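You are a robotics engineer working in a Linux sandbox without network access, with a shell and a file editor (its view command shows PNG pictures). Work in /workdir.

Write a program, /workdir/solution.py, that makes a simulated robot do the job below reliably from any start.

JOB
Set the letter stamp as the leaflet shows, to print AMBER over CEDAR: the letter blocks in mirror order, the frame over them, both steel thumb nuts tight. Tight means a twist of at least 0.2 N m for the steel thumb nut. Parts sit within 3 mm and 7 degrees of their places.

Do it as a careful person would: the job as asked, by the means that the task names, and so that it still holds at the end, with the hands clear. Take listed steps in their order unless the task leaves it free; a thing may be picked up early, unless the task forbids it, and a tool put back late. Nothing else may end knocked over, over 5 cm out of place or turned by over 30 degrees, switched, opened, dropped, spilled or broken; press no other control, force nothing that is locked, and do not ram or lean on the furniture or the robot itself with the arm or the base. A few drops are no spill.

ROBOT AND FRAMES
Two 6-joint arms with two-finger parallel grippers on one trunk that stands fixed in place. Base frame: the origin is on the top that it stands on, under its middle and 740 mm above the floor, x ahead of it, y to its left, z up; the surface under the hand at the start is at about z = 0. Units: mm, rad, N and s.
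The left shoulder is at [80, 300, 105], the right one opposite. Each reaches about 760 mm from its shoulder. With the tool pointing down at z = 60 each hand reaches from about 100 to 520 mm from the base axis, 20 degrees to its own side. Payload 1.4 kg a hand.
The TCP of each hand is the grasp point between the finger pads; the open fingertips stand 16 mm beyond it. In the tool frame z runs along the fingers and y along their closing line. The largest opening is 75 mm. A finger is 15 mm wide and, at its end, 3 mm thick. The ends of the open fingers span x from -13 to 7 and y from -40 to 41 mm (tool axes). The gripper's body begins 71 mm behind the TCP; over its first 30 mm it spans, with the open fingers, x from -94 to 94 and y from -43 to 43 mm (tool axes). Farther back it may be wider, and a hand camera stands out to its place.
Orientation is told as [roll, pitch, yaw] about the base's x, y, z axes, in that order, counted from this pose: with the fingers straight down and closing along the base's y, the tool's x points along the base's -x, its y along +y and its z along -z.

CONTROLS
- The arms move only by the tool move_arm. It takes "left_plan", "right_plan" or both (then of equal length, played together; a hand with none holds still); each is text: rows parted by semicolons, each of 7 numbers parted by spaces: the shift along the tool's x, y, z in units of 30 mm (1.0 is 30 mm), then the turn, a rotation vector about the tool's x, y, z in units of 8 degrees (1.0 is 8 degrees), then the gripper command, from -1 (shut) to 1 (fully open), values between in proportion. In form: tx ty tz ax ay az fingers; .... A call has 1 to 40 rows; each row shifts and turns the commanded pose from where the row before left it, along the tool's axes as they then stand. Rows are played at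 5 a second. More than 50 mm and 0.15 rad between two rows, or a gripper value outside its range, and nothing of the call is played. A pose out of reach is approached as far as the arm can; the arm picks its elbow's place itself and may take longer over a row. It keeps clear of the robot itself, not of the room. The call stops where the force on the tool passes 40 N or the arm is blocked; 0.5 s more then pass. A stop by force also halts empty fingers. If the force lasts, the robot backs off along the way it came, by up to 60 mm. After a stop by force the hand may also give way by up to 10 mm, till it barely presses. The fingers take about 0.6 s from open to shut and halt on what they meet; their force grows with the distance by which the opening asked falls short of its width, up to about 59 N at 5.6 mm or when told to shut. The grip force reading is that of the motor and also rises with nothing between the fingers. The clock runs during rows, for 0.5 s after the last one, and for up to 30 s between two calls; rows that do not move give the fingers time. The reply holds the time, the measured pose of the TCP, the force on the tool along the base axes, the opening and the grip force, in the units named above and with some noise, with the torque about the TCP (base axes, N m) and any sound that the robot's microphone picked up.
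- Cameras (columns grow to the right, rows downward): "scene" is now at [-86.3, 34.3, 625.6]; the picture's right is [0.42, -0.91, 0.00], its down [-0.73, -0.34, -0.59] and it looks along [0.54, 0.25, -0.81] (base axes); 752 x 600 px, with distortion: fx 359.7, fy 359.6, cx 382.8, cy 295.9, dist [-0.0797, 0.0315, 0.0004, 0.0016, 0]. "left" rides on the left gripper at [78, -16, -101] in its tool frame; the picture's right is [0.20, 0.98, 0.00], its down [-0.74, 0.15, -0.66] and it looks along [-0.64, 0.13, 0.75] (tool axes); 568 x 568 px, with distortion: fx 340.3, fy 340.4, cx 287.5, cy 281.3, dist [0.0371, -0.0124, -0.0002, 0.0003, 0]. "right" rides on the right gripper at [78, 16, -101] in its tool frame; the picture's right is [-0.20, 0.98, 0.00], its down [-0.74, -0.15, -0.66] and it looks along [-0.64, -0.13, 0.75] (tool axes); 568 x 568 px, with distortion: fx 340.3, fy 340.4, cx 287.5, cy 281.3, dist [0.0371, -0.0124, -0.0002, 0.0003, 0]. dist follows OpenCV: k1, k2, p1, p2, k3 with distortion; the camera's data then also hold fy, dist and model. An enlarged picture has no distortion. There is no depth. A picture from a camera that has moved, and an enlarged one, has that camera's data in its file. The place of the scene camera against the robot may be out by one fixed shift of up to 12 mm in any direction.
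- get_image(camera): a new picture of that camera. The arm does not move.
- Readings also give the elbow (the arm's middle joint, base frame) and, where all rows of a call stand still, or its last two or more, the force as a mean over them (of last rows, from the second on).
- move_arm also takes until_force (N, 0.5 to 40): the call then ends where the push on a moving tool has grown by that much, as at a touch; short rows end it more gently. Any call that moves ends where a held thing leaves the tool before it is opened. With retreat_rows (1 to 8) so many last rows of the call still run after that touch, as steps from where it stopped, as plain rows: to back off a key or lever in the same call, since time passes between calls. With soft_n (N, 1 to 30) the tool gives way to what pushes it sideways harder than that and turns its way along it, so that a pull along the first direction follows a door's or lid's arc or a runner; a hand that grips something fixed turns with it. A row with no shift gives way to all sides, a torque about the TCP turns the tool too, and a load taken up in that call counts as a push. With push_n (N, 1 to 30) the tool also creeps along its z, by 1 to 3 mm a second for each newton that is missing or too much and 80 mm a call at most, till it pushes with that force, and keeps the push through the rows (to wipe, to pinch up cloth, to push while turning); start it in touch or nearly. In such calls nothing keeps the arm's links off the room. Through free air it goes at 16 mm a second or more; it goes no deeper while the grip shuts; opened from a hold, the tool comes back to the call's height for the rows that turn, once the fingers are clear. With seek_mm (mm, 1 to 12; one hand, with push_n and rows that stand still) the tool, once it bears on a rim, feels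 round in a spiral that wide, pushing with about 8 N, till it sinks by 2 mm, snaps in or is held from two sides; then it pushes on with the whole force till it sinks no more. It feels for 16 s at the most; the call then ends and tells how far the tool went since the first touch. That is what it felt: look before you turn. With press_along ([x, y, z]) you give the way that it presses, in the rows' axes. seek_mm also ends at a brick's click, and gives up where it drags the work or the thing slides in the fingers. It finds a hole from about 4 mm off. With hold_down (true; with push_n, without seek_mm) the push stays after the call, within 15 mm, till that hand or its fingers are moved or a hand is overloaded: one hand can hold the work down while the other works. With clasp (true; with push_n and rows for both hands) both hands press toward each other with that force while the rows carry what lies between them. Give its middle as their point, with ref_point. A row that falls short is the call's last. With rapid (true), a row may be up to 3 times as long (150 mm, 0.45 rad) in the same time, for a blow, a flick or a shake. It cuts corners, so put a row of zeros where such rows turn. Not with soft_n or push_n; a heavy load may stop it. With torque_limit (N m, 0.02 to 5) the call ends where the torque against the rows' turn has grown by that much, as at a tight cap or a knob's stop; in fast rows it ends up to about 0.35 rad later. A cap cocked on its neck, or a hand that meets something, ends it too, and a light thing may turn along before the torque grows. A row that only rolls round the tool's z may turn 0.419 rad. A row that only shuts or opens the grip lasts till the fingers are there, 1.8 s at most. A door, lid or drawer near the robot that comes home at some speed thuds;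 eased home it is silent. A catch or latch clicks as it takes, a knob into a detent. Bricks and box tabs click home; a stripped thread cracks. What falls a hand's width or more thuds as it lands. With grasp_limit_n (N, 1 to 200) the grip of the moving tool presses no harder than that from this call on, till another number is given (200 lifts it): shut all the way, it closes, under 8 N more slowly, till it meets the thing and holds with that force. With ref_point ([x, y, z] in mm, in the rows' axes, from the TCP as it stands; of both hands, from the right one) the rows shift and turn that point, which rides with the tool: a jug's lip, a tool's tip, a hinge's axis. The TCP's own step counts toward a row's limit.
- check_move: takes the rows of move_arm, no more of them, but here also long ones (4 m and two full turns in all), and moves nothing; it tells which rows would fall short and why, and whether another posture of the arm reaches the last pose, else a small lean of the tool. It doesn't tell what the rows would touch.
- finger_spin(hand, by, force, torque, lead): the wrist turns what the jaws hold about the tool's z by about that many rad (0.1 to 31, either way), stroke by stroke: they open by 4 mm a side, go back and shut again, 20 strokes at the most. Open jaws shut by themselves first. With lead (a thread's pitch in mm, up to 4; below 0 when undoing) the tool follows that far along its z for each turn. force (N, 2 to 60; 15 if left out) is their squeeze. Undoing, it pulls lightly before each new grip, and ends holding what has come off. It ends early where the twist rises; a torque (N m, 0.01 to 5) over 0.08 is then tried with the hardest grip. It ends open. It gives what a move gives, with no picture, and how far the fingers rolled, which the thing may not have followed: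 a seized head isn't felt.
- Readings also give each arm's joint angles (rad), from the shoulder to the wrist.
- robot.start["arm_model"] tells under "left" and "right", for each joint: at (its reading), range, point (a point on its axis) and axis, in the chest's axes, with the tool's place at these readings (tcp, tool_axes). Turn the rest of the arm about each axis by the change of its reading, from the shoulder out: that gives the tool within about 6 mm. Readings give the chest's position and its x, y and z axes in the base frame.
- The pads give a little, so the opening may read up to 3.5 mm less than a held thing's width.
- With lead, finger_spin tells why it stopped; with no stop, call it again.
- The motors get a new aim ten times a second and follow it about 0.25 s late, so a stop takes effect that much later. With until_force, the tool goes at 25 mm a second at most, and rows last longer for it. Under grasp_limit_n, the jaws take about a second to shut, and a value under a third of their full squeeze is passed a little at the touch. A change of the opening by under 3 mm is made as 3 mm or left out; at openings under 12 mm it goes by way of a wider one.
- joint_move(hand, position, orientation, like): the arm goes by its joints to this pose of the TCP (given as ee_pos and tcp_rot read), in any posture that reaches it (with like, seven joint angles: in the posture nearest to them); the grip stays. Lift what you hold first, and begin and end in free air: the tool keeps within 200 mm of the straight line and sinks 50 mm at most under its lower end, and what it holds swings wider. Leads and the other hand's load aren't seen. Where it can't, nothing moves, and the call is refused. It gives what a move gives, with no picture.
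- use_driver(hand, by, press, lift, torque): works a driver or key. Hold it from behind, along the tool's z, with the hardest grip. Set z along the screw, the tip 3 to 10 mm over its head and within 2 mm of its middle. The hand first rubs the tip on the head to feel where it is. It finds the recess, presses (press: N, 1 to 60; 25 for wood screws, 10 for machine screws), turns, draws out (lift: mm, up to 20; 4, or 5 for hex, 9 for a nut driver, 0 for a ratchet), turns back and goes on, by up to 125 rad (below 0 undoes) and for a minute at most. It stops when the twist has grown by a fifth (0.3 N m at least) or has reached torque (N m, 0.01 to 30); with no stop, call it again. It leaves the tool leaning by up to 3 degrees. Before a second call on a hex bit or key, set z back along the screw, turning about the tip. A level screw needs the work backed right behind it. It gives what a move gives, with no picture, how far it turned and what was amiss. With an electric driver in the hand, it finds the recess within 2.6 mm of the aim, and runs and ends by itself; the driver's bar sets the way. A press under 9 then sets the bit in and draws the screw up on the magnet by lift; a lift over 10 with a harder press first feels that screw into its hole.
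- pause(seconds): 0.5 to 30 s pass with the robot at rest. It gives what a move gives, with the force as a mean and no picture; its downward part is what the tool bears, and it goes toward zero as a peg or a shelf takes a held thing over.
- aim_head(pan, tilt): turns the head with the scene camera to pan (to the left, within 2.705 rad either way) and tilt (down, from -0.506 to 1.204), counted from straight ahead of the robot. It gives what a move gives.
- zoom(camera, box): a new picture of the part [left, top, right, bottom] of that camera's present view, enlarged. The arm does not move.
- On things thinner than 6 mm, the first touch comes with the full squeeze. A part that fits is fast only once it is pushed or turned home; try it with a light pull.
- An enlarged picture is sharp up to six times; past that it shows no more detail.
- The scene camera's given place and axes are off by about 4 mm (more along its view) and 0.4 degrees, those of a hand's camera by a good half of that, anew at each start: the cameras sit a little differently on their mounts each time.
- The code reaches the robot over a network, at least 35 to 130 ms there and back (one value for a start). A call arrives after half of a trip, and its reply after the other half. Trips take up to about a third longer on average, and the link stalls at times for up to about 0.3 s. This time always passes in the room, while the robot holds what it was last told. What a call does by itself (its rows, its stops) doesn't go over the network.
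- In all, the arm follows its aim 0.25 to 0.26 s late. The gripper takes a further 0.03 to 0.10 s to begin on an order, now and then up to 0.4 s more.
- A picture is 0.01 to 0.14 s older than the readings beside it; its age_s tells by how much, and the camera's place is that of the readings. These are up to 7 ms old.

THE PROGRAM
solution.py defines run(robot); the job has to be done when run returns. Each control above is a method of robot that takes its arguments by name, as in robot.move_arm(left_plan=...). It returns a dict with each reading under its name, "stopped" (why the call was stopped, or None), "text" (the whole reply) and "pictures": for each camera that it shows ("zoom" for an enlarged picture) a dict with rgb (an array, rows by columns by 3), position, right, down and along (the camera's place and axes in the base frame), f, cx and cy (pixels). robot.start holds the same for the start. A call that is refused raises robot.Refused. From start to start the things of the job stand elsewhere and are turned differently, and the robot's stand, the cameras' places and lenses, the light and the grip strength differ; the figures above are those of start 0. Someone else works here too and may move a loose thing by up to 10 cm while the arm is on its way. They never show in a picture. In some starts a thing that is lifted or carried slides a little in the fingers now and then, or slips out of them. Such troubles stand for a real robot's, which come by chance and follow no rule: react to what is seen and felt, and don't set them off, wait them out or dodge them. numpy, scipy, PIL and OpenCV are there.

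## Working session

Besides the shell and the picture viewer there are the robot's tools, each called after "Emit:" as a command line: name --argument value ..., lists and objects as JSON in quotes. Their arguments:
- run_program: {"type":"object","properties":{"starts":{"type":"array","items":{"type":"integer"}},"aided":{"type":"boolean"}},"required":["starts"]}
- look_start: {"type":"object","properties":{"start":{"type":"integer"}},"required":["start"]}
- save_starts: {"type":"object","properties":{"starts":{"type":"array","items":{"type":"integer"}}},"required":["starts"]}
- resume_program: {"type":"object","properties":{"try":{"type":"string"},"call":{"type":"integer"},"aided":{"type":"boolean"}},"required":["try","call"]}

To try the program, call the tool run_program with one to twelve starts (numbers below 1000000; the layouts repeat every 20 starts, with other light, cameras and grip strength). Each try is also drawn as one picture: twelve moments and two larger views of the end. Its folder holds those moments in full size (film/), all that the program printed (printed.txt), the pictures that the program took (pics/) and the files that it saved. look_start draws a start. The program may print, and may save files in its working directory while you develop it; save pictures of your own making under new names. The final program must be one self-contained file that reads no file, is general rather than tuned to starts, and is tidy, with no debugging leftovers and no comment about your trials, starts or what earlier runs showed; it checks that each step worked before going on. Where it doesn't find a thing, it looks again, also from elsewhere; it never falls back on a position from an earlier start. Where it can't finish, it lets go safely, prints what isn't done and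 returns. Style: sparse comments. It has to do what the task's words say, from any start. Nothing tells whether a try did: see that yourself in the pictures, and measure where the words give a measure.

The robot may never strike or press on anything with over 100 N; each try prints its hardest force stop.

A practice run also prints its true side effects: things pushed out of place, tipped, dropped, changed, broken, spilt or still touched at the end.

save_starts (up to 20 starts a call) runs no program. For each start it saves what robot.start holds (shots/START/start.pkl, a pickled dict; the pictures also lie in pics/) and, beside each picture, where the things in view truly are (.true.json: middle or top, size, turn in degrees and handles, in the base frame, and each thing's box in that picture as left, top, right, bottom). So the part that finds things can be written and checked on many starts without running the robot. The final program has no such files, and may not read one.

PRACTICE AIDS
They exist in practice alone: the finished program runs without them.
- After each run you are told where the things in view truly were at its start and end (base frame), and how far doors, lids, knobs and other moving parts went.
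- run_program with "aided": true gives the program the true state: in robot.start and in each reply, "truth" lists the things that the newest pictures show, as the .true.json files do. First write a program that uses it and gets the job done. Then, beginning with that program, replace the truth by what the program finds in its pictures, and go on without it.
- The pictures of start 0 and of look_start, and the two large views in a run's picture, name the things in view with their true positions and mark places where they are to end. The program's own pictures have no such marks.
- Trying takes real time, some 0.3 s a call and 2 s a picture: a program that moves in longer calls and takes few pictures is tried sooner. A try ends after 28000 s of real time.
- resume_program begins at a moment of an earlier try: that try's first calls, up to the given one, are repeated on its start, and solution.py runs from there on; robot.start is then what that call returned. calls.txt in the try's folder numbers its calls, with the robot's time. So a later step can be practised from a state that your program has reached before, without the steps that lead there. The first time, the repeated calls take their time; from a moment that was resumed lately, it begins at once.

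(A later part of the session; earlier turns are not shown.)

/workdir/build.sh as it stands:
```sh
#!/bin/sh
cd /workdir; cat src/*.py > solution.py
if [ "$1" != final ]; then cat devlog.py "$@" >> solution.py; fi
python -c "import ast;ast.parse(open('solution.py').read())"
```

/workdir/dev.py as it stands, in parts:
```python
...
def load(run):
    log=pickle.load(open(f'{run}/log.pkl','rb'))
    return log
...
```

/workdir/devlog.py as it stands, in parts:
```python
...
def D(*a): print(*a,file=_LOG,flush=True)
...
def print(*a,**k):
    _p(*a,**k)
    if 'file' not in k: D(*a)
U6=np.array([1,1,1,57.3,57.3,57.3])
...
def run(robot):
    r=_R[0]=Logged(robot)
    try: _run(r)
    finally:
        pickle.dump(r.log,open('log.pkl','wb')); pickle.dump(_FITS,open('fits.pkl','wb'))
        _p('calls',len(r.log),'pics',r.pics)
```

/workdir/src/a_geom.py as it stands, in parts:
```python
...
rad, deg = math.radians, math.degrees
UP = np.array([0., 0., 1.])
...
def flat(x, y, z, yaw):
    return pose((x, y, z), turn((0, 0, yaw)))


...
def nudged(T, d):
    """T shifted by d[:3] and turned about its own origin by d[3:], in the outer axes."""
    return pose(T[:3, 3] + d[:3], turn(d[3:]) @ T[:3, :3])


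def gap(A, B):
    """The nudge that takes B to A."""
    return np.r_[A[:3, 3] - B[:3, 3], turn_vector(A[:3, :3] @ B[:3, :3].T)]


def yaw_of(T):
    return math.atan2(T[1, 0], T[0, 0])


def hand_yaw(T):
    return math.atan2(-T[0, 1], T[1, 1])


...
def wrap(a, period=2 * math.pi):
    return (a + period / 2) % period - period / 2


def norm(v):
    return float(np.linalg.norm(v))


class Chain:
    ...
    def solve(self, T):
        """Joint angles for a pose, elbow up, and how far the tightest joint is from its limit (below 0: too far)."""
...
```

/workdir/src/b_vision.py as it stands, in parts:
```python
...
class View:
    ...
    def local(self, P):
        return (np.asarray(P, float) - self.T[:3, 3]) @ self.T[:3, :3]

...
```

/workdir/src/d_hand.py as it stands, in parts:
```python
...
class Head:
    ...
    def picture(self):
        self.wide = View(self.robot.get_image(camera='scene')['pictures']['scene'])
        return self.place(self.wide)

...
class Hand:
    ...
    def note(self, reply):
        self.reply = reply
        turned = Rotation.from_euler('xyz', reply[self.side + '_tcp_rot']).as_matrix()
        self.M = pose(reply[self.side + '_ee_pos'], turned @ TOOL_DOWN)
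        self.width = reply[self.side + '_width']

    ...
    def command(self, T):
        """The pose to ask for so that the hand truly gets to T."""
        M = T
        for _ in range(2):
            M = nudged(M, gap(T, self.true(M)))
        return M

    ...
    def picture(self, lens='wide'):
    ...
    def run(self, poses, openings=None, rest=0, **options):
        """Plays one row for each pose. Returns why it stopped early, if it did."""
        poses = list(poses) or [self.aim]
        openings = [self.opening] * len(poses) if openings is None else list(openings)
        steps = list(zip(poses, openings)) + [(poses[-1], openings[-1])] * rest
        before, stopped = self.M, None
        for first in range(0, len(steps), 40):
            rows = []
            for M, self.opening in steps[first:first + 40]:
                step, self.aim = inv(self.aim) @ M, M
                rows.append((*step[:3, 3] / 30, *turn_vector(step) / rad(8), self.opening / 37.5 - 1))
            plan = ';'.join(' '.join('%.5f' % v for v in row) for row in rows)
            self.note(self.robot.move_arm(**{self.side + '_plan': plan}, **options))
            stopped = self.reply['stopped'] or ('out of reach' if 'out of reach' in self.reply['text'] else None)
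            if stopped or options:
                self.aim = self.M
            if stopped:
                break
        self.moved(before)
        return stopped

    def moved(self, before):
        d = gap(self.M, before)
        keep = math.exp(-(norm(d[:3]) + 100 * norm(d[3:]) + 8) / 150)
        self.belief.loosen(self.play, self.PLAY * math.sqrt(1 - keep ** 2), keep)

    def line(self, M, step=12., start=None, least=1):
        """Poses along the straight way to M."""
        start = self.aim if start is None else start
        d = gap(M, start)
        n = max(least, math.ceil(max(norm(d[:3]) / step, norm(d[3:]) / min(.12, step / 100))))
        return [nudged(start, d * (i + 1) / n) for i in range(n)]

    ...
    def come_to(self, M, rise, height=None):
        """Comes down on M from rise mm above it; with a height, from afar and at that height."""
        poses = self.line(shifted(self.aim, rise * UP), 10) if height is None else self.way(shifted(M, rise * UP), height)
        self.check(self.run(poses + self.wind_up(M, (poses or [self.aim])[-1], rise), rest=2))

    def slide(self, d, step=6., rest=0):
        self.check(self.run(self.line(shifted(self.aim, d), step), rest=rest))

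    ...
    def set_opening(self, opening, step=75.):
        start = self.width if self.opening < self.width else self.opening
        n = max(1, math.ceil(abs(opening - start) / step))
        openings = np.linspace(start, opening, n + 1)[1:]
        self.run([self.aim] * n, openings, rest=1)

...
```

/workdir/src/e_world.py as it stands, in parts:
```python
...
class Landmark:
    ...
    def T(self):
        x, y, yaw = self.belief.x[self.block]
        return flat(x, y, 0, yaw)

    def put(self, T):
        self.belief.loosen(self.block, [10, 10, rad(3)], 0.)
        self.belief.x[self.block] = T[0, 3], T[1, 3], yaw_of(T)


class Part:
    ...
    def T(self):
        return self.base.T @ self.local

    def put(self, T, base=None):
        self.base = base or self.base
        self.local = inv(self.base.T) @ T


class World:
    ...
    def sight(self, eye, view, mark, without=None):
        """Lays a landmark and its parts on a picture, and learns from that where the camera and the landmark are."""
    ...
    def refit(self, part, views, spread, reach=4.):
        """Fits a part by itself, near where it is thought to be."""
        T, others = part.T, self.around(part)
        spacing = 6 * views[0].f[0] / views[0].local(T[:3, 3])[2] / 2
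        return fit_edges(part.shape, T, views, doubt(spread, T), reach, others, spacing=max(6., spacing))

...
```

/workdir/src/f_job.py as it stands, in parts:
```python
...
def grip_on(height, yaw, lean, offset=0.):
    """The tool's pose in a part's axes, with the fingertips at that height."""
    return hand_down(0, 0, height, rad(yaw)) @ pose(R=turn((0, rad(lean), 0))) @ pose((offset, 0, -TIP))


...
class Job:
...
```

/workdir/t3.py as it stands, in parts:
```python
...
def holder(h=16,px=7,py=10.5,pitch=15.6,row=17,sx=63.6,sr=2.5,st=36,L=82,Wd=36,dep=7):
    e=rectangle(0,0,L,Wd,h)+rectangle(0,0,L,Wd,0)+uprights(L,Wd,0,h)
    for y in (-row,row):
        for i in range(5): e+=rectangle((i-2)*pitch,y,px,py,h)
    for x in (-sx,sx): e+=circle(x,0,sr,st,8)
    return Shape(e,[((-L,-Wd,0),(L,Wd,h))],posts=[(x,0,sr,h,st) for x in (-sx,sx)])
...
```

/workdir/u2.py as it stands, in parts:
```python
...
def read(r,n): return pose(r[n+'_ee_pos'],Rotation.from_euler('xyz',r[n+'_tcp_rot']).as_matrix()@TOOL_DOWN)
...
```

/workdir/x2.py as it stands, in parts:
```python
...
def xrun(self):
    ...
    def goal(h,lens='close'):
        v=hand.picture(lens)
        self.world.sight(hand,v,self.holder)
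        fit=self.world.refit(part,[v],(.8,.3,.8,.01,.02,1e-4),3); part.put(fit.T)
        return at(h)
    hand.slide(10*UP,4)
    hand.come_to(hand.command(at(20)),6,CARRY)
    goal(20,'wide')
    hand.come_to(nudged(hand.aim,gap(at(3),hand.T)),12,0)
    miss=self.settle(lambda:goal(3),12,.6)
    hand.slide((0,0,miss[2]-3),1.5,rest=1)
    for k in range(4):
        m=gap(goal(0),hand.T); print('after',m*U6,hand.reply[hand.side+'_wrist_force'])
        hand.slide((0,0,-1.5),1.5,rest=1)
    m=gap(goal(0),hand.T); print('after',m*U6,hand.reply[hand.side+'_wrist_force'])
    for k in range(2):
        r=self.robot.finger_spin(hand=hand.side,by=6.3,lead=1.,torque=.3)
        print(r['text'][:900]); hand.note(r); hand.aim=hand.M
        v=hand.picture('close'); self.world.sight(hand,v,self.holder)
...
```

Emit:
resume_program --try "runs/015_start16" --call 269

```text
start 16: the program ran to its end; ended at 631 s after 41 calls; force stops 0; side effects: none; picture: runs/017_start16/film.png
truly, at the start (base frame, mm): brass letter holder middle [255.0, 16.0, 21.0], turned -94.0 degrees; letter a middle [413.0, 141.0, 19.0], turned -91.0 degrees; letter a middle [413.0, 99.0, 19.0], turned -91.0 degrees; letter b middle [412.0, 57.0, 19.0], turned -91.0 degrees; letter c middle [411.0, 15.0, 19.0], turned -91.0 degrees; letter d middle [411.0, -27.0, 19.0], turned -91.0 degrees; letter e middle [410.0, -69.0, 19.0], turned -91.0 degrees; letter e middle [409.0, -111.0, 19.0], turned -91.0 degrees; letter m middle [368.0, 58.0, 19.0], turned -91.0 degrees; letter r middle [367.0, -26.0, 19.0], turned -91.0 degrees; letter r middle [366.0, -68.0, 19.0], turned -91.0 degrees; locking frame middle [470.0, 74.0, 21.0], turned -91.0 degrees; steel thumb nut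 middle [468.0, -44.0, 14.0], turned 89.0 degrees; steel thumb nut middle [467.0, -102.0, 14.0], turned 89.0 degrees; mould pipe middle [433.0, -225.0, 50.0], turned -90.0 degrees; mould pipe middle [343.0, -225.0, 50.0], turned -90.0 degrees
truly, at the end (base frame, mm): brass letter holder middle [255.0, 16.0, 21.0], turned -94.0 degrees; letter a middle [269.0, -16.0, 25.0], turned -94.0 degrees; letter a middle [239.0, 33.0, 25.0], turned -94.0 degrees; letter b middle [272.0, 15.0, 25.0], turned -94.0 degrees; letter c middle [235.0, -14.0, 25.0], turned -94.0 degrees; letter d middle [237.0, 17.0, 25.0], turned -95.0 degrees; letter e middle [273.0, 31.0, 25.0], turned -94.0 degrees; letter e middle [236.0, 2.0, 25.0], turned -96.0 degrees; letter m middle [270.0, 0.0, 25.0], turned -94.0 degrees; letter r middle [274.0, 46.0, 25.0], turned -94.0 degrees; letter r middle [240.0, 49.0, 25.0], turned -94.0 degrees; locking frame middle [255.0, 16.0, 24.0], turned 86.0 degrees; steel thumb nut middle [468.0, -44.0, 14.0], turned 89.0 degrees; steel thumb nut middle [250.0, -47.0, 39.0], turned 131.0 degrees; letter t middle [365.0, -110.0, 19.0], turned -91.0 degrees; letter p middle [367.0, 16.0, 19.0], turned -91.0 degrees
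0.023178546624343266
width 24.6
after [ 0.39  0.03  0.36  0.24 -0.04  0.01] [0.1, -1.0, -0.5]
after [0.51 0.32 1.46 0.15 0.07 0.05] [0.2, 0.5, 0.8]
after [0.68 0.35 3.22 0.14 0.12 0.01] [0.7, 0.3, 0.9]
after [0.69 0.38 4.75 0.15 0.08 0.  ] [-0.5, -1.0, 0.6]
after [ 0.34 -0.19  7.03  0.47 -0.37  0.08] [2.4, -0.1, -3.1]
clock: 584.6
left_ee_pos: [251.4, 351.5, 165.7]
left_tcp_rot: [0.0, -0.101, 0.267]
left_wrist_force: [-0.2, -0.6, -0.2]
left_mean force: [-0.01, 0.15, 0.07]
left_torque: [-0.03, 0.02, 0.01]
left_width: 74.6
left_gripper_force: 0.0
left_joint angles: [-0.264, -0.192, 0.0, 1.824, 1.41, 1.571, 0.003]
left_elbow: [30.9, 291.9, 364.0]
right_ee_pos: [246.4, -42.5, 57.6]
right_tcp_rot: [0.007, -0.054, 0.991]
right_wrist_force: [-0.6, -1.8, 1.5]
right_mean force: [-0.75, -1.22, 0.19]
right_torque: [-0.05, -0.04, 0.01]
right_width: 39.8
right_gripper_force: 0.1
right_joint angles: [0.946, 0.319, 0.0, 1.714, 1.054, 1.562, -0.045]
right_elbow: [120.1, -216.0, 356.2]
chest position: [-0.1, 0.0, 104.9]
chest axes: [[1.0, 0.0, 0.0], [0.0, 1.0, 0.0], [0.0, 0.0, 1.0]]
head pan, tilt: [0.002, 0.998]
fingers rolled: 6.301
strokes: 6
[-0.53 -2.72  4.69  1.3   0.3  -1.14]
clock: 631.1
left_ee_pos: [251.5, 351.6, 165.7]
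left_tcp_rot: [0.0, -0.101, 0.267]
left_wrist_force: [-0.1, -0.8, 0.3]
left_mean force: [-0.15, -0.04, 0.0]
left_torque: [-0.01, -0.05, 0.04]
left_width: 74.6
left_gripper_force: 0.2
left_joint angles: [-0.264, -0.192, 0.0, 1.824, 1.408, 1.571, 0.003]
left_elbow: [30.9, 291.9, 364.0]
right_ee_pos: [245.8, -44.8, 59.5]
right_tcp_rot: [0.059, -0.011, -0.225]
right_wrist_force: [0.4, 0.2, -0.1]
right_mean force: [0.88, 0.62, 0.52]
right_torque: [-0.02, 0.01, 0.01]
right_width: 39.2
right_gripper_force: 0.0
right_joint angles: [0.81, 0.22, 0.0, 1.843, 1.023, 1.55, 1.035]
right_elbow: [113.9, -244.0, 363.1]
chest position: [-0.1, 0.0, 104.9]
chest axes: [[1.0, 0.0, 0.0], [0.0, 1.0, 0.0], [0.0, 0.0, 1.0]]
head pan, tilt: [0.002, 0.998]
fingers rolled: 6.301
strokes: 6
[-0.07 -0.49  3.9  -1.57 -2.81 68.45]
calls 42 pics 20
```

```bash
cd /workdir && tail -n 64 runs/017_start16/dev.txt | grep '\[[0-9]*\] ' | cut -c1-150 ; python - <<'E'
from dev import *
log=load('runs/017_start16')
for i,l in enumerate(log):
    if l[0]=='finger_spin': print(i,l[2]['text'][900:],[k for k in l[2] if not k.startswith(('left','right'))])
E
python show.py 017_start16 0.9 0 29 37 39 41 -29 -39
```

```text
  [31] sight right holder (array([ 0.34, -0.5 , -0.11, -0.16,  0.13, -0.07]), 0.78, 1.0, 303) 0.1
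  [31] refit nut [-0.05 -0.16  0.16 -0.07  0.04 -0.  ] 0.9 37 local [-0.93 -0.18 19.36]
  [33] sight right holder (array([-0.21,  0.2 ,  0.08, -0.13,  0.08,  0.01]), 0.8, 1.0, 295) 0.1
  [33] refit nut [-0.05 -0.1   0.1  -0.09  0.01 -0.  ] 0.94 37 local [-0.83 -0.2  19.25]
  [35] sight right holder (array([-0.12, -0.22, -0.01, -0.16,  0.05,  0.02]), 0.81, 1.0, 289) 0.1
  [35] refit nut [-0.01 -0.05 -0.01 -0.13  0.05 -0.  ] 0.93 37 local [-0.78 -0.22 19.25]
  [37] sight right holder (array([-0.84,  0.25,  0.13, -0.09,  0.01,  0.14]), 0.82, 1.0, 289) 0.1
  [37] refit nut [-0.04 -0.02  0.01 -0.47  0.39 -0.  ] 0.89 37 local [-0.74 -0.2  19.24]
  [39] sight right holder (array([ 0.24, -0.08, -0.18, -0.09,  0.17, -0.01]), 0.78, 1.0, 308) 0.1
  [41] sight right holder (array([ 0.48,  1.39,  0.15,  0.38,  0.14, -0.  ]), 0.7, 0.98, 326) 0.1
38  ['stopped', 'text', 'clock', 'chest position', 'chest axes', 'head pan, tilt', 'fingers rolled', 'strokes', 'pictures']
40  ['stopped', 'text', 'clock', 'chest position', 'chest axes', 'head pan, tilt', 'fingers rolled', 'strokes', 'pictures']
```

View /tmp/a.png

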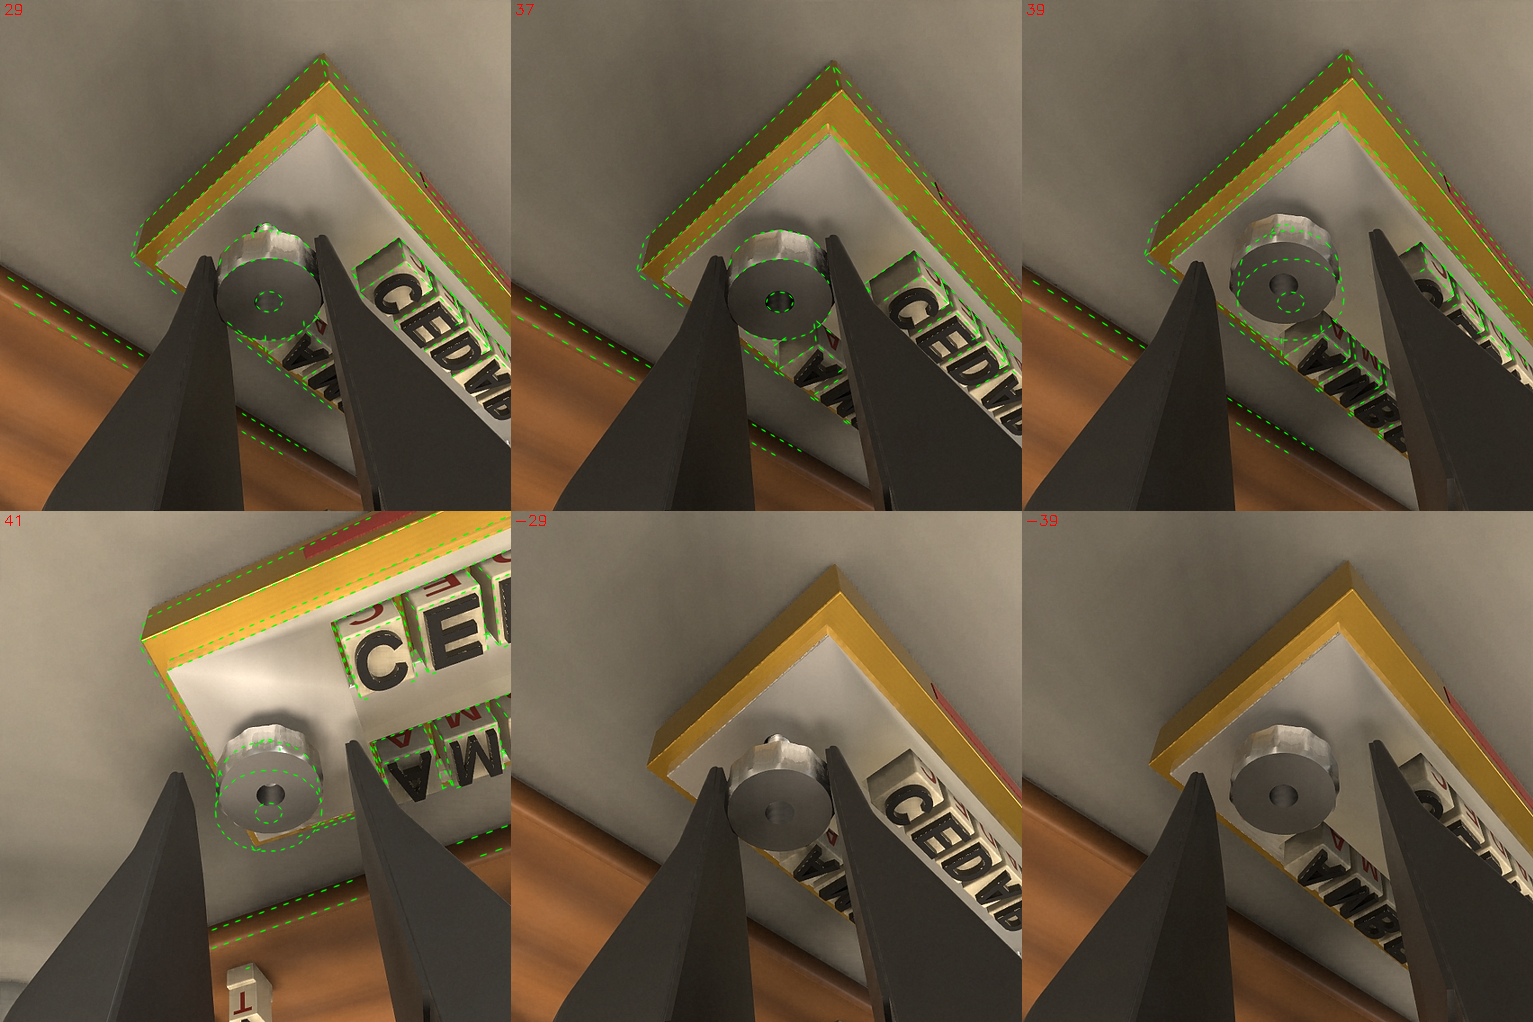

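```bash
cd /workdir && python - <<'E'
s=open('x2.py').read()
s=s[:s.index("    hand.slide((0,0,miss[2]-3),1.5")]+'''    hand.slide((0,0,miss[2]-3-6),1.5,rest=1)
    for k in range(5):
        m=gap(goal(0),hand.T); print('after',m*U6,hand.reply[hand.side+'_wrist_force'])
        if hand.reply[hand.side+'_wrist_force'][2]>5: break
        hand.slide((0,0,-1.5),1.5,rest=1)
    held=grip_on(5,0,0,.8); yaw0=hand_yaw(hand.T)
    part.put(flat(*(self.holder.T@seat)[:2,3],part.T[2,3],yaw0),self.holder)
    for k in range(9):
        r=self.robot.finger_spin(hand=hand.side,by=6.3,lead=1.,torque=.35)
        hand.note(r); hand.aim=hand.M; hand.opening=hand.width; hand.moved(np.eye(4))
        print(r['stopped'],{k:v for k,v in r.items() if not k.startswith(('left','right','chest','head','text','pict','stop'))},r['right_joint angles'][6])
        v=hand.picture('close'); self.world.sight(hand,v,self.holder,part)
        fit=self.world.refit(part,[v],(.2,.2,2,.01,.01,1e-4),3); part.put(fit.T)
        miss=gap(part.T@held,hand.T)
        print('   nut',part.local[:3,3],fit.support,'hand',miss*U6)
        if r['stopped']: break
        hand.come_to(nudged(hand.aim,miss),16)
    for t in (.35,.5):
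        hand.come_to(nudged(hand.aim,gap(part.T@held,hand.T)),16)
        r=self.robot.finger_spin(hand=hand.side,by=2,lead=1.,torque=t)
        hand.note(r); hand.aim=hand.M; hand.opening=hand.width; hand.moved(np.eye(4))
        print(r['stopped'],{k:v for k,v in r.items() if not k.startswith(('left','right','chest','head','text','pict','stop'))},r['right_joint angles'][6])
        v=hand.picture('close'); self.world.sight(hand,v,self.holder,part)
        fit=self.world.refit(part,[v],(.2,.2,2,.01,.01,1e-4),3); part.put(fit.T)
        print('   nut',part.local[:3,3],fit.support)
Job.run=xrun
'''
open('x2.py','w').write(s)
E
./build.sh x_done.py x2.py
```

```text
(no output)
```

Emit:
resume_program --try "runs/015_start16" --call 269

```text
start 16: the program ran to its end; ended at 587 s after 43 calls; force stops 0; side effects: type nut is still touched; picture: runs/018_start16/film.png
truly, at the start (base frame, mm): brass letter holder middle [255.0, 16.0, 21.0], turned -94.0 degrees; letter a middle [413.0, 141.0, 19.0], turned -91.0 degrees; letter a middle [413.0, 99.0, 19.0], turned -91.0 degrees; letter b middle [412.0, 57.0, 19.0], turned -91.0 degrees; letter c middle [411.0, 15.0, 19.0], turned -91.0 degrees; letter d middle [411.0, -27.0, 19.0], turned -91.0 degrees; letter e middle [410.0, -69.0, 19.0], turned -91.0 degrees; letter e middle [409.0, -111.0, 19.0], turned -91.0 degrees; letter m middle [368.0, 58.0, 19.0], turned -91.0 degrees; letter r middle [367.0, -26.0, 19.0], turned -91.0 degrees; letter r middle [366.0, -68.0, 19.0], turned -91.0 degrees; locking frame middle [470.0, 74.0, 21.0], turned -91.0 degrees; steel thumb nut middle [468.0, -44.0, 14.0], turned 89.0 degrees; steel thumb nut middle [467.0, -102.0, 14.0], turned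 89.0 degrees; mould pipe middle [433.0, -225.0, 50.0], turned -90.0 degrees; mould pipe middle [343.0, -225.0, 50.0], turned -90.0 degrees
truly, at the end (base frame, mm): brass letter holder middle [255.0, 16.0, 21.0], turned -94.0 degrees; letter a middle [270.0, -16.0, 25.0], turned -94.0 degrees; letter a middle [239.0, 33.0, 25.0], turned -94.0 degrees; letter b middle [272.0, 15.0, 25.0], turned -94.0 degrees; letter c middle [235.0, -14.0, 25.0], turned -94.0 degrees; letter d middle [238.0, 17.0, 25.0], turned -95.0 degrees; letter e middle [273.0, 31.0, 25.0], turned -94.0 degrees; letter e middle [237.0, 2.0, 25.0], turned -95.0 degrees; letter m middle [271.0, 0.0, 25.0], turned -94.0 degrees; letter r middle [274.0, 46.0, 25.0], turned -94.0 degrees; letter r middle [240.0, 49.0, 25.0], turned -94.0 degrees; locking frame middle [255.0, 16.0, 24.0], turned 86.0 degrees; steel thumb nut middle [468.0, -44.0, 14.0], turned 89.0 degrees; steel thumb nut middle [250.0, -47.0, 41.0], turned 7.0 degrees; letter t middle [365.0, -110.0, 19.0], turned -91.0 degrees; cross divider middle [262.0, 390.0, 29.0], turned -90.0 degrees
0.023109475589637052
width 24.6
after [ 0.64  0.27  5.56  0.43 -0.15  0.08] [0.7, 0.0, 0.0]
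after [ 0.33  0.    7.01  0.53 -0.76  0.07] [1.4, -0.6, 2.1]
after [ 0.29  0.02  7.02  0.47 -0.82  0.1 ] [3.2, 3.0, 9.0]
the arm has no room for the strokes {'clock': 571.1, 'fingers rolled': 2.077, 'strokes': 5} 1.552
   nut [64.12 -0.16 33.16] 0.7237848119321182 hand [-0.08 -0.94  0.2  -1.06 -0.29 98.81]
the jaws are shut, and hold nothing {'clock': 581.5, 'fingers rolled': 0.0, 'strokes': 0} 0.0
   nut [64.15 -0.09 32.66] 0.7607300349994593
the jaws are shut, and hold nothing {'clock': 587.3, 'fingers rolled': 0.0, 'strokes': 0} -0.035
   nut [64.14 -0.08 32.81] 0.8067822802241176
calls 44 pics 20
```

```bash
cd /workdir && python - <<'E'
from dev import *
log=load('runs/018_start16')
for i,l in enumerate(log):
    if i>30 and 'right_ee_pos' in l[2]: print(i,l[0],l[2]['stopped'],l[2]['right_ee_pos'],l[2]['right_tcp_rot'],l[2]['right_joint angles'],l[2]['right_width'],l[2]['right_wrist_force'],l[2]['right_torque'])
E
python show.py 018_start16 0.9 0 35 37 40
```

```text
32 move_arm None [246.2, -44.7, 55.8] [0.023, -0.023, 0.958] [0.932, 0.344, 0.0, 1.693, 1.082, 1.546, -0.026] 24.6 [1.4, -0.6, 2.1] [0.2, 0.5, -0.02]
34 move_arm None [246.0, -44.5, 55.6] [0.025, -0.024, 0.958] [0.932, 0.344, 0.0, 1.696, 1.08, 1.546, -0.026] 24.6 [3.2, 3.0, 9.0] [0.01, 0.34, 0.04]
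36 finger_spin the arm has no room for the strokes [246.5, -43.6, 55.9] [0.024, 0.033, -0.765] [0.785, 0.175, 0.0, 1.918, 1.023, 1.538, 1.552] 24.8 [2.3, 2.6, 0.9] [-0.13, 0.01, 0.09]
38 move_arm None [245.8, -44.6, 64.0] [0.0, 0.018, 0.943] [0.942, 0.374, 0.0, 1.627, 1.159, 1.571, -0.002] 24.8 [1.0, 3.7, 20.1] [-0.11, -0.27, 0.02]
39 finger_spin the jaws are shut, and hold nothing [243.7, -42.7, 66.9] [0.014, 0.024, 0.944] [0.944, 0.38, 0.0, 1.607, 1.18, 1.557, 0.0] 0.0 [-0.6, 0.4, 1.4] [-0.05, 0.0, -0.02]
41 move_arm None [249.2, -48.4, 63.1] [0.016, -0.009, 0.955] [0.922, 0.346, 0.0, 1.663, 1.124, 1.553, -0.033] 0.0 [1.9, 3.0, 25.8] [-0.13, -0.02, 0.01]
42 finger_spin the jaws are shut, and hold nothing [250.7, -46.8, 66.1] [0.017, -0.007, 0.957] [0.922, 0.354, 0.0, 1.641, 1.141, 1.553, -0.035] 0.0 [-3.4, -1.8, 2.7] [-0.01, -0.02, -0.03]
```

```bash
cd /workdir && python - <<'E'
s=open('x2.py').read()
s=s[:s.index("    held=grip_on(5")]+'''    held=grip_on(5.5,0,0,0); yaw0=hand_yaw(hand.T)
    part.put(flat(*(self.holder.T@seat)[:2,3],part.T[2,3],yaw0),self.holder)
    def M(a): return hand.command(part.T@flat(0,0,0,a)@held)
    def arc(a,b,step): 
        return [M(t) for t in np.linspace(a,b,math.ceil(abs(a-b)/step)+1)[1:]]
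    def rd(): 
        r=hand.reply; return np.array(r['right_wrist_force']),np.array(r['right_torque']),r['right_width'],r['right_gripper_force'],round(r['right_joint angles'][6]-hand.chain.solve(cmd)[0][5],3)
    def look():
        v=hand.picture('close'); self.world.sight(hand,v,self.holder,part)
        fit=self.world.refit(part,[v],(.1,.1,2,.005,.005,1e-4),3); part.local[2,3]=fit.T[2,3]
        return fit.T[2,3].round(2),round(fit.support,2),gap(part.T@held,hand.T)[:3],(self.holder.T[:2,3],round(deg(yaw_of(self.holder.T)),1))
    A=1.4; a=0
    for k in range(22):
        hand.set_opening(33)
        hand.run(arc(a,A,.14),rest=1)
        D('back',look())
        P=arc(A,-A,.14); cmd=P[-1]
        hand.run([hand.aim]*4,[0]*4,grasp_limit_n=15)
        st=hand.run(hand.line(M(A),3)+P,rest=1,torque_limit=.15)
        a=wrap(hand_yaw(hand.T)-yaw_of(part.T))
        print(k,st,round(a,2),*rd()); D('   ',look())
        if st: break
    for rep in range(2):
        hand.set_opening(33)
        hand.run(arc(a,.5,.14),rest=1); a=.5
        hand.run([hand.aim]*6,[0]*6,grasp_limit_n=200)
        hand.run(hand.line(M(a),3))
        for k in range(12):
            P=arc(a,a-.04,.03); a-=.04; cmd=P[-1]
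            st=hand.run(P,rest=2)
            print('t',round(a,2),round(wrap(hand_yaw(hand.T)-yaw_of(part.T)),3),*rd(),st,[v for k,v in hand.reply.items() if 'sound' in k])
        print(look())
        a=wrap(hand_yaw(hand.T)-yaw_of(part.T))
    hand.set_opening(33); hand.slide(30*UP)
Job.run=xrun
'''
open('x2.py','w').write(s)
E
./build.sh x_done.py x2.py
```

```text
(no output)
```

Emit:
resume_program --try "runs/015_start16" --call 269

```text
start 16: the program crashed; ended at 542 s after 35 calls; force stops 0; side effects: none; picture: runs/019_start16/film.png
truly, at the start (base frame, mm): brass letter holder middle [255.0, 16.0, 21.0], turned -94.0 degrees; letter a middle [413.0, 141.0, 19.0], turned -91.0 degrees; letter a middle [413.0, 99.0, 19.0], turned -91.0 degrees; letter b middle [412.0, 57.0, 19.0], turned -91.0 degrees; letter c middle [411.0, 15.0, 19.0], turned -91.0 degrees; letter d middle [411.0, -27.0, 19.0], turned -91.0 degrees; letter e middle [410.0, -69.0, 19.0], turned -91.0 degrees; letter e middle [409.0, -111.0, 19.0], turned -91.0 degrees; letter m middle [368.0, 58.0, 19.0], turned -91.0 degrees; letter r middle [367.0, -26.0, 19.0], turned -91.0 degrees; letter r middle [366.0, -68.0, 19.0], turned -91.0 degrees; locking frame middle [470.0, 74.0, 21.0], turned -91.0 degrees; steel thumb nut middle [468.0, -44.0, 14.0], turned 89.0 degrees; steel thumb nut middle [467.0, -102.0, 14.0], turned 89.0 degrees; mould pipe middle [433.0, -225.0, 50.0], turned -90.0 degrees; mould pipe middle [343.0, -225.0, 50.0], turned -90.0 degrees
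truly, at the end (base frame, mm): brass letter holder middle [255.0, 16.0, 21.0], turned -94.0 degrees; letter a middle [269.0, -16.0, 25.0], turned -94.0 degrees; letter a middle [239.0, 33.0, 25.0], turned -94.0 degrees; letter b middle [272.0, 15.0, 25.0], turned -94.0 degrees; letter c middle [235.0, -14.0, 25.0], turned -94.0 degrees; letter d middle [237.0, 17.0, 25.0], turned -95.0 degrees; letter e middle [273.0, 31.0, 25.0], turned -94.0 degrees; letter e middle [236.0, 2.0, 25.0], turned -96.0 degrees; letter m middle [270.0, 0.0, 25.0], turned -94.0 degrees; letter r middle [274.0, 46.0, 25.0], turned -94.0 degrees; letter r middle [240.0, 49.0, 25.0], turned -94.0 degrees; locking frame middle [255.0, 16.0, 24.0], turned 86.0 degrees; steel thumb nut middle [468.0, -44.0, 14.0], turned 89.0 degrees; steel thumb nut middle [250.0, -47.0, 41.0], turned 117.0 degrees; letter t middle [365.0, -110.0, 19.0], turned -91.0 degrees; cross divider middle [262.0, 390.0, 29.0], turned -90.0 degrees
0.02317952120070932
width 24.8
after [ 0.08 -0.35  5.86  0.81 -0.93 -0.12] [2.2, 0.6, 1.1]
after [ 0.04 -0.45  5.94  1.12 -1.18 -0.1 ] [2.2, 1.4, 6.0]
calls 36 pics 16
Traceback (most recent call last):
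  File "solution.py", line 1219, in run
    try: _run(r)
         ~~~~^^^
  File "solution.py", line 1161, in run
    Job(robot).run()
    ~~~~~~~~~~~~~~^^
  File "solution.py", line 1288, in xrun
    hand.run(arc(a,A,.14),rest=1)
    ~~~~~~~~^^^^^^^^^^^^^^^^^^^^^
  File "solution.py", line 671, in run
    self.note(self.robot.move_arm(**{self.side + '_plan': plan}, **options))
              ~~~~~~~~~~~~~~~~~~~^^^^^^^^^^^^^^^^^^^^^^^^^^^^^^^^^^^^^^^^^^
  File "solution.py", line 1184, in f
    try: r=getattr(s._r,n)(**k)
           ~~~~~~~~~~~~~~~^^^^^
Refused: row 1 steps farther than a row can; nothing moved
```

```bash
cd /workdir && python - <<'E'
s=open('src/d_hand.py').read()
s=s.replace("""        steps = list(zip(poses, openings)) + [(poses[-1], openings[-1])] * rest
""","""        steps = [(M, opening) for start, end, opening in zip([self.aim] + poses, poses, openings)
                 for M in self.line(end, 45, start)] + [(poses[-1], openings[-1])] * rest
""")
s=s.replace("norm(d[3:]) / min(.12, step / 100))","norm(d[3:]) / min(.145, step / 100))")
open('src/d_hand.py','w').write(s)
E
./build.sh x_done.py x2.py
```

```text
(no output)
```

Emit:
resume_program --try "runs/015_start16" --call 269

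```text
start 16: the program ran to its end; ended at 812 s after 165 calls; force stops 0; side effects: none; picture: runs/020_start16/film.png
truly, at the start (base frame, mm): brass letter holder middle [255.0, 16.0, 21.0], turned -94.0 degrees; letter a middle [413.0, 141.0, 19.0], turned -91.0 degrees; letter a middle [413.0, 99.0, 19.0], turned -91.0 degrees; letter b middle [412.0, 57.0, 19.0], turned -91.0 degrees; letter c middle [411.0, 15.0, 19.0], turned -91.0 degrees; letter d middle [411.0, -27.0, 19.0], turned -91.0 degrees; letter e middle [410.0, -69.0, 19.0], turned -91.0 degrees; letter e middle [409.0, -111.0, 19.0], turned -91.0 degrees; letter m middle [368.0, 58.0, 19.0], turned -91.0 degrees; letter r middle [367.0, -26.0, 19.0], turned -91.0 degrees; letter r middle [366.0, -68.0, 19.0], turned -91.0 degrees; locking frame middle [470.0, 74.0, 21.0], turned -91.0 degrees; steel thumb nut middle [468.0, -44.0, 14.0], turned 89.0 degrees; steel thumb nut middle [467.0, -102.0, 14.0], turned 89.0 degrees; mould pipe middle [433.0, -225.0, 50.0], turned -90.0 degrees; mould pipe middle [343.0, -225.0, 50.0], turned -90.0 degrees
truly, at the end (base frame, mm): brass letter holder middle [255.0, 17.0, 21.0], turned -94.0 degrees; letter a middle [270.0, -15.0, 25.0], turned -94.0 degrees; letter a middle [239.0, 33.0, 25.0], turned -94.0 degrees; letter b middle [272.0, 15.0, 25.0], turned -94.0 degrees; letter c middle [236.0, -13.0, 25.0], turned -94.0 degrees; letter d middle [238.0, 18.0, 25.0], turned -95.0 degrees; letter e middle [273.0, 31.0, 25.0], turned -94.0 degrees; letter e middle [237.0, 3.0, 25.0], turned -95.0 degrees; letter m middle [271.0, 0.0, 25.0], turned -93.0 degrees; letter r middle [274.0, 46.0, 25.0], turned -94.0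 degrees; letter r middle [241.0, 49.0, 25.0], turned -94.0 degrees; locking frame middle [256.0, 17.0, 24.0], turned 86.0 degrees; steel thumb nut middle [468.0, -44.0, 14.0], turned 89.0 degrees; steel thumb nut middle [251.0, -47.0, 35.0], turned 87.0 degrees; cross divider middle [262.0, 390.0, 29.0], turned -90.0 degrees; letter t middle [365.0, -110.0, 19.0], turned -91.0 degrees
-2.3] [-0.05  0.13  0.08] 25.3 15.8 -0.025
10 None -1.37 [ 0.2  2.1 -6.7] [0.05 0.05 0.03] 25.0 13.2 -0.024
11 None -1.36 [ 1.   0.5 -0.4] [0.13 0.   0.06] 24.6 12.9 -0.026
12 None -1.36 [ 1.8  2.4 -0.1] [-0.02  0.07  0.02] 24.6 14.4 -0.019
13 None -1.37 [1.2 1.8 0.3] [-0.11  0.06  0.05] 24.6 13.9 -0.017
14 None -1.34 [ 1.2  0.6 -0.6] [ 0.13 -0.08  0.17] 24.6 12.5 -0.047
15 stopped in row 18 (right hand): the held thing left the tool; the commanded pose is now the measured one -0.68 [-0.9 -1.  -1.1] [ 0.01 -0.04  0.01] 0.0 20.2 -0.653
t 0.46 0.497 [0.8 0.  4.2] [-0.06  0.01  0.18] 24.6 55.8 -0.035 None []
t 0.42 0.469 [1.8 3.1 7. ] [-0.12  0.17  0.34] 24.6 55.6 -0.047 None []
t 0.38 0.437 [ 0.9 -0.4  4.1] [-0.06  0.23  0.37] 24.6 56.0 -0.055 None []
t 0.34 0.393 [1.  2.3 4. ] [-0.08 -0.21  0.44] 24.6 56.1 -0.051 None []
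t 0.3 0.355 [0.  0.4 4.7] [-0.03  0.06  0.4 ] 24.6 56.2 -0.054 None []
t 0.26 0.315 [-1.3 -0.9  3. ] [-0.02 -0.11  0.47] 24.6 56.3 -0.056 None []
t 0.22 0.278 [0.8 2.  5.8] [-0.02  0.03  0.44] 24.8 56.1 -0.056 None []
t 0.18 0.234 [2.8 1.5 6.5] [-0.06  0.09  0.37] 24.8 56.0 -0.054 None []
t 0.14 0.19 [ 0.1 -1.3  4.4] [0.08 0.19 0.38] 24.6 55.5 -0.047 None []
t 0.1 0.148 [2.6 1.9 7.8] [-0.02  0.12  0.28] 24.6 56.1 -0.045 None []
t 0.06 0.096 [-1.3 -1.7  3.7] [ 0.06 -0.01  0.2 ] 24.5 56.1 -0.033 None []
t 0.02 0.054 [1.7 2.1 7. ] [-0.09  0.09  0.17] 24.3 56.0 -0.031 None []
(np.float64(27.13), 0.82, array([ 0.08, -0.35, -0.07]), (array([253.52,   8.43]), -94.4))
t 0.46 0.492 [ 0.  -1.5 -3. ] [-0.08 -0.05  0.18] 24.2 56.0 -0.033 None []
t 0.42 0.474 [-1.4  0.7 -0.1] [-0.17 -0.34  0.42] 24.2 56.1 -0.052 None []
t 0.38 0.439 [-2.9 -3.1 -3.3] [ 0.01 -0.13  0.49] 24.3 56.0 -0.057 None []
t 0.34 0.403 [ 1.5  0.3 -1.2] [0.03 0.14 0.47] 24.3 55.4 -0.058 None []
t 0.3 0.364 [-2.1 -2.  -2.9] [-0.03 -0.22  0.55] 24.3 56.3 -0.06 None []
t 0.26 0.327 [-1.9  0.2 -0.3] [ 0.04 -0.07  0.57] 24.3 56.1 -0.063 None []
t 0.22 0.29 [-2.9 -2.  -2. ] [-0.06 -0.25  0.59] 24.3 56.1 -0.067 None []
t 0.18 0.25 [-2.2  0.1 -0.6] [-0.03 -0.11  0.62] 24.5 55.7 -0.068 None []
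t 0.14 0.212 [-0.6  0.1 -0.2] [ 0.   -0.06  0.57] 24.6 56.3 -0.066 None []
t 0.1 0.163 [-3.5 -2.  -2.4] [-0.05 -0.28  0.55] 24.6 55.9 -0.059 None []
t 0.06 0.118 [-2.3 -1.7 -0.6] [-0.1  -0.24  0.47] 24.8 56.6 -0.054 None []
t 0.02 0.072 [-3.5 -2.3  0.2] [ 0.04 -0.11  0.4 ] 24.8 55.8 -0.049 None []
(np.float64(27.1), 0.83, array([ 0.28, -0.19,  1.98]), (array([253.59,   8.54]), -94.4))
calls 166 pics 50
```

```bash
cd /workdir && grep -v "sight\|refit" runs/020_start16/dev.txt | sed -n 8,70p | cut -c1-190 | sed 's/np.float64//g; s/array//g'; python - <<'E'
from dev import *
log=load('runs/020_start16')
for i,l in enumerate(log):
    if 122<i<136 and 'right_ee_pos' in l[2]: print(i,l[0],{k:v for k,v in l[1].items() if 'plan' not in k},l[2]['stopped'],l[2]['right_ee_pos'],l[2]['right_joint angles'][6],l[2]['right_width'],l[2]['right_wrist_force'],l[2]['right_torque'],l[2]['text'][880:])
E
```

```text
after [ 0.34  0.28  6.39  0.3  -0.7   0.27] [2.2, 2.8, 3.9]
after [ 0.27  0.19  6.55  0.41 -0.88  0.18] [1.7, 2.7, 8.4]
back ((33.23), 0.86, ([0.4 , 2.36, 1.12]), (([253.21,  16.63]), -94.5))
0 None -1.38 [ 1.7  2.6 -1. ] [-0.02  0.01  0.05] 24.8 16.2 -0.011
    ((32.45), 0.78, ([ 1.97, -0.55, -0.36]), (([253.2 ,  15.86]), -94.5))
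back ((33.12), 0.86, ([-1.16,  1.41,  1.17]), (([253.2 ,  15.44]), -94.5))
1 None -1.38 [ 0.5  2.2 -0.7] [0.03 0.02 0.04] 25.0 14.6 -0.006
    ((32.03), 0.78, ([ 2.59, -0.85, -0.62]), (([253.18,  14.67]), -94.5))
back ((32.69), 0.8, ([-3.08, -0.02, -0.24]), (([253.06,  14.23]), -94.5))
2 None -1.38 [ 0.9  3.1 -0.2] [-0.03  0.05  0.01] 25.3 14.9 -0.014
    ((31.56), 0.72, ([ 2.21, -0.69, -1.31]), (([253.05,  13.45]), -94.5))
back ((32.33), 0.83, ([-2.99, -1.25,  0.07]), (([252.95,  13.19]), -94.5))
3 None -1.38 [0.9 2.1 0.4] [-0.02  0.06  0.06] 25.3 14.7 -0.015
    ((31.02), 0.69, ([ 1.68, -0.53, -1.96]), (([252.88,  12.75]), -94.5))
back ((31.97), 0.8, ([-2.86, -2.34,  0.5 ]), (([252.82,  12.56]), -94.5))
4 None -1.38 [ 1.7  1.6 -0.4] [-0.07  0.09  0.04] 24.8 15.5 -0.015
    ((30.56), 0.76, ([ 1.34, -0.27, -1.22]), (([252.75,  12.13]), -94.5))
back ((31.58), 0.77, ([-1.86, -3.07,  1.49]), (([252.71,  11.97]), -94.5))
5 None -1.37 [-0.7  0.6  0.1] [-0.01  0.05  0.07] 24.6 14.3 -0.022
    ((30.24), 0.79, ([ 0.1 ,  0.33, -0.78]), (([252.65,  11.59]), -94.5))
back ((31.07), 0.81, ([-1.41, -3.22,  0.03]), (([252.74,  11.82]), -94.5))
6 None -1.38 [-0.6 -0.3  0.2] [-0.04  0.01  0.07] 25.0 13.9 -0.018
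    ((29.76), 0.72, ([ 0.13,  0.33, -1.6 ]), (([252.69,  11.38]), -94.5))
back ((30.75), 0.78, ([-2.69, -2.22,  1.61]), (([252.7 ,  11.44]), -94.5))
7 None -1.36 [-0.3  2.8 -0.5] [0.04 0.01 0.06] 24.8 13.8 -0.029
    ((29.48), 0.75, ([ 1.44, -0.33, -0.33]), (([252.67,  10.84]), -94.5))
back ((30.44), 0.74, ([ 1.43, -6.64,  0.38]), (([252.83,  11.25]), -94.5))
8 None -1.37 [-1.1 -0.5 -0.8] [ 0.18 -0.02  0.03] 24.6 11.4 -0.025
    ((29.18), 0.78, ([-3.43,  2.03, -1.05]), (([252.81,  10.78]), -94.5))
back ((30.08), 0.84, ([-2.94, -1.38, -0.8 ]), (([252.81,  10.88]), -94.5))
9 None -1.37 [ 0.5  1.4 -2.3] [-0.05  0.13  0.08] 25.3 15.8 -0.025
    ((28.84), 0.8, ([ 1.66, -0.42, -1.81]), (([252.78,  10.39]), -94.5))
back ((29.83), 0.79, ([-1.32, -3.78,  1.87]), (([252.85,  10.62]), -94.5))
10 None -1.37 [ 0.2  2.1 -6.7] [0.05 0.05 0.03] 25.0 13.2 -0.024
    ((28.64), 0.8, ([-0.38,  0.57, -0.18]), (([252.89,   9.92]), -94.5))
back ((29.26), 0.76, ([-0.66, -4.55, -1.64]), (([253.02,  10.25]), -94.5))
11 None -1.36 [ 1.   0.5 -0.4] [0.13 0.   0.06] 24.6 12.9 -0.026
    ((28.18), 0.75, ([-1.41,  1.06, -2.43]), (([253.03,   9.63]), -94.4))
back ((28.89), 0.82, ([-1.61, -3.43,  0.54]), (([253.12,   9.83]), -94.4))
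12 None -1.36 [ 1.8  2.4 -0.1] [-0.02  0.07  0.02] 24.6 14.4 -0.019
    ((27.83), 0.79, ([-0.4 ,  0.5 , -0.66]), (([253.13,   9.21]), -94.4))
back ((28.42), 0.83, ([-1.82, -2.94, -0.5 ]), (([253.21,   9.36]), -94.4))
13 None -1.37 [1.2 1.8 0.3] [-0.11  0.06  0.05] 24.6 13.9 -0.017
    ((27.38), 0.79, ([-0.24,  0.5 , -1.45]), (([253.22,   8.78]), -94.4))
back ((27.98), 0.83, ([-0.73, -4.39,  0.75]), (([253.31,   8.97]), -94.4))
14 None -1.34 [ 1.2  0.6 -0.6] [ 0.13 -0.08  0.17] 24.6 12.5 -0.047
    ((27.0), 0.77, ([-2.39,  1.4 , -0.57]), (([253.3 ,   8.47]), -94.4))
back ((27.63), 0.81, ([-0.65, -4.67, -0.19]), (([253.36,   8.57]), -94.4))
  STOP 128 stopped in row 18 (right hand): the held thing left the tool; the commanded pose is now the measured one clock: 761.9 | left_ee_pos: [251.7, 351.5, 165.5] | left_tcp_rot: [0.0, -0
15 stopped in row 18 (right hand): the held thing left the tool; the commanded pose is now the measured one -0.68 [-0.9 -1.  -1.1] [ 0.01 -0.04  0.01] 0.0 20.2 -0.653
    ((27.23), 0.78, ([-18.79,  -4.24,   0.31]), (([253.41,   8.34]), -94.4))
t 0.46 0.497 [0.8 0.  4.2] [-0.06  0.01  0.18] 24.6 55.8 -0.035 None []
t 0.42 0.469 [1.8 3.1 7. ] [-0.12  0.17  0.34] 24.6 55.6 -0.047 None []
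t 0.38 0.437 [ 0.9 -0.4  4.1] [-0.06  0.23  0.37] 24.6 56.0 -0.055 None []
t 0.34 0.393 [1.  2.3 4. ] [-0.08 -0.21  0.44] 24.6 56.1 -0.051 None []
t 0.3 0.355 [0.  0.4 4.7] [-0.03  0.06  0.4 ] 24.6 56.2 -0.054 None []
t 0.26 0.315 [-1.3 -0.9  3. ] [-0.02 -0.11  0.47] 24.6 56.3 -0.056 None []
t 0.22 0.278 [0.8 2.  5.8] [-0.02  0.03  0.44] 24.8 56.1 -0.056 None []
t 0.18 0.234 [2.8 1.5 6.5] [-0.06  0.09  0.37] 24.8 56.0 -0.054 None []
t 0.14 0.19 [ 0.1 -1.3  4.4] [0.08 0.19 0.38] 24.6 55.5 -0.047 None []
t 0.1 0.148 [2.6 1.9 7.8] [-0.02  0.12  0.28] 24.6 56.1 -0.045 None []
t 0.06 0.096 [-1.3 -1.7  3.7] [ 0.06 -0.01  0.2 ] 24.5 56.1 -0.033 None []
t 0.02 0.054 [1.7 2.1 7. ] [-0.09  0.09  0.17] 24.3 56.0 -0.031 None []
124 move_arm {} None [254.9, -42.0, 52.4] 1.176 32.6 [-0.1, -1.3, -0.3] [0.0, -0.04, 0.05] 
125 move_arm {} None [251.1, -36.7, 49.5] -1.286 32.6 [0.3, -1.3, -1.0] [0.02, 0.02, -0.01] 
127 move_arm {'grasp_limit_n': 15} None [249.1, -39.2, 49.5] -1.285 24.6 [0.6, 2.2, 1.3] [-0.01, 0.07, -0.01] 
128 move_arm {'torque_limit': 0.15} stopped in row 18 (right hand): the held thing left the tool; the commanded pose is now the measured one [268.7, -38.9, 49.3] 0.541 0.0 [-0.9, -1.0, -1.1] [0.01, -0.04, 0.01] one
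130 move_arm {} None [267.6, -39.8, 49.4] 0.541 33.0 [0.8, 0.9, -0.4] [-0.04, -0.06, 0.02] 
131 move_arm {} None [247.2, -42.0, 49.6] -0.49 33.0 [-1.3, -2.3, -0.7] [0.0, -0.04, -0.07] 
132 move_arm {'grasp_limit_n': 200} None [249.4, -42.5, 50.0] -0.497 24.6 [-0.1, -0.4, 0.6] [0.05, 0.01, -0.02] 
133 move_arm {} None [250.0, -42.8, 49.6] -0.497 24.6 [3.8, 3.2, 6.8] [-0.03, 0.29, 0.11] 
134 move_arm {} None [250.9, -43.3, 49.3] -0.492 24.6 [0.8, 0.0, 4.2] [-0.06, 0.01, 0.18] 
135 move_arm {} None [251.0, -43.4, 49.3] -0.468 24.6 [1.8, 3.1, 7.0] [-0.12, 0.17, 0.34] 
```

```bash
cd /workdir && head -n 12 runs/011_start13/dev.txt | cut -c1-160; python show.py 011_start13 1.3 0 55 57; grep -h "sight" runs/011_start{16,14,7}/dev.txt | sed 's/.*sight \([a-z]*\) \([a-z]*\).*]), \([0-9.]*\), \([0-9.]*\), \([0-9]*\)).*/\2 \3 \4 \5/' | python -c "
import sys,numpy as np
L=[l.split() for l in sys.stdin]
for k in('tray','holder'):
    a=np.array([l[1:] for l in L if l[0]==k],float); print(k,len(a),np.percentile(a,[0,2,10,50,90],axis=0).T)"
```

```text
fingers left True [-1.83 -1.37 -0.72  0.2   0.   -0.12]
fingers right True [0.11 2.23 0.14 0.01 0.01 0.02]
  [8] sight head tray (array([ 6.2 ,  0.63, -5.79, -0.15, -0.52, -1.36]), 0.96, 0.99, 753) 0.9
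  [9] sight head holder (array([-2.46, -0.64, -0.19,  0.01,  0.02, -1.55]), 0.87, 0.89, 404) 0.5
A 9.1 left True
  [11] sight left tray (array([-12.35,   6.28,   3.38,  -0.99,   3.3 ,  -1.6 ]), 0.92, 0.99, 452) 3.0
  [13] sight left tray (array([ 0.08, -0.65, -0.53,  0.02,  0.31, -0.04]), 0.93, 0.99, 403) 0.1
  [13] refit A [-0.04 -0.05  0.    0.   -0.   -0.71] 0.86 51  
  [15] sight left tray (array([-0.08, -0.25,  0.26, -0.04,  0.06, -0.03]), 0.93, 0.99, 421) 0.1
  [15] refit A [-0.02 -0.05  0.   -0.   -0.    0.31] 0.92 52  
  [15] settled [-0.21 -0.74  0.32  0.1  -0.09  0.35]
  [17] grip 12.1 True
tray 83 [[  0.83     0.8364   0.87     0.93     0.97  ]
 [  0.92     0.92     0.94     0.98     1.    ]
 [125.     134.2    200.6    283.     339.2   ]]
holder 173 [[  0.77     0.81     0.84     0.93     0.988 ]
 [  0.83     0.8744   0.93     0.98     1.    ]
 [151.     166.     207.2    273.     371.8   ]]
```

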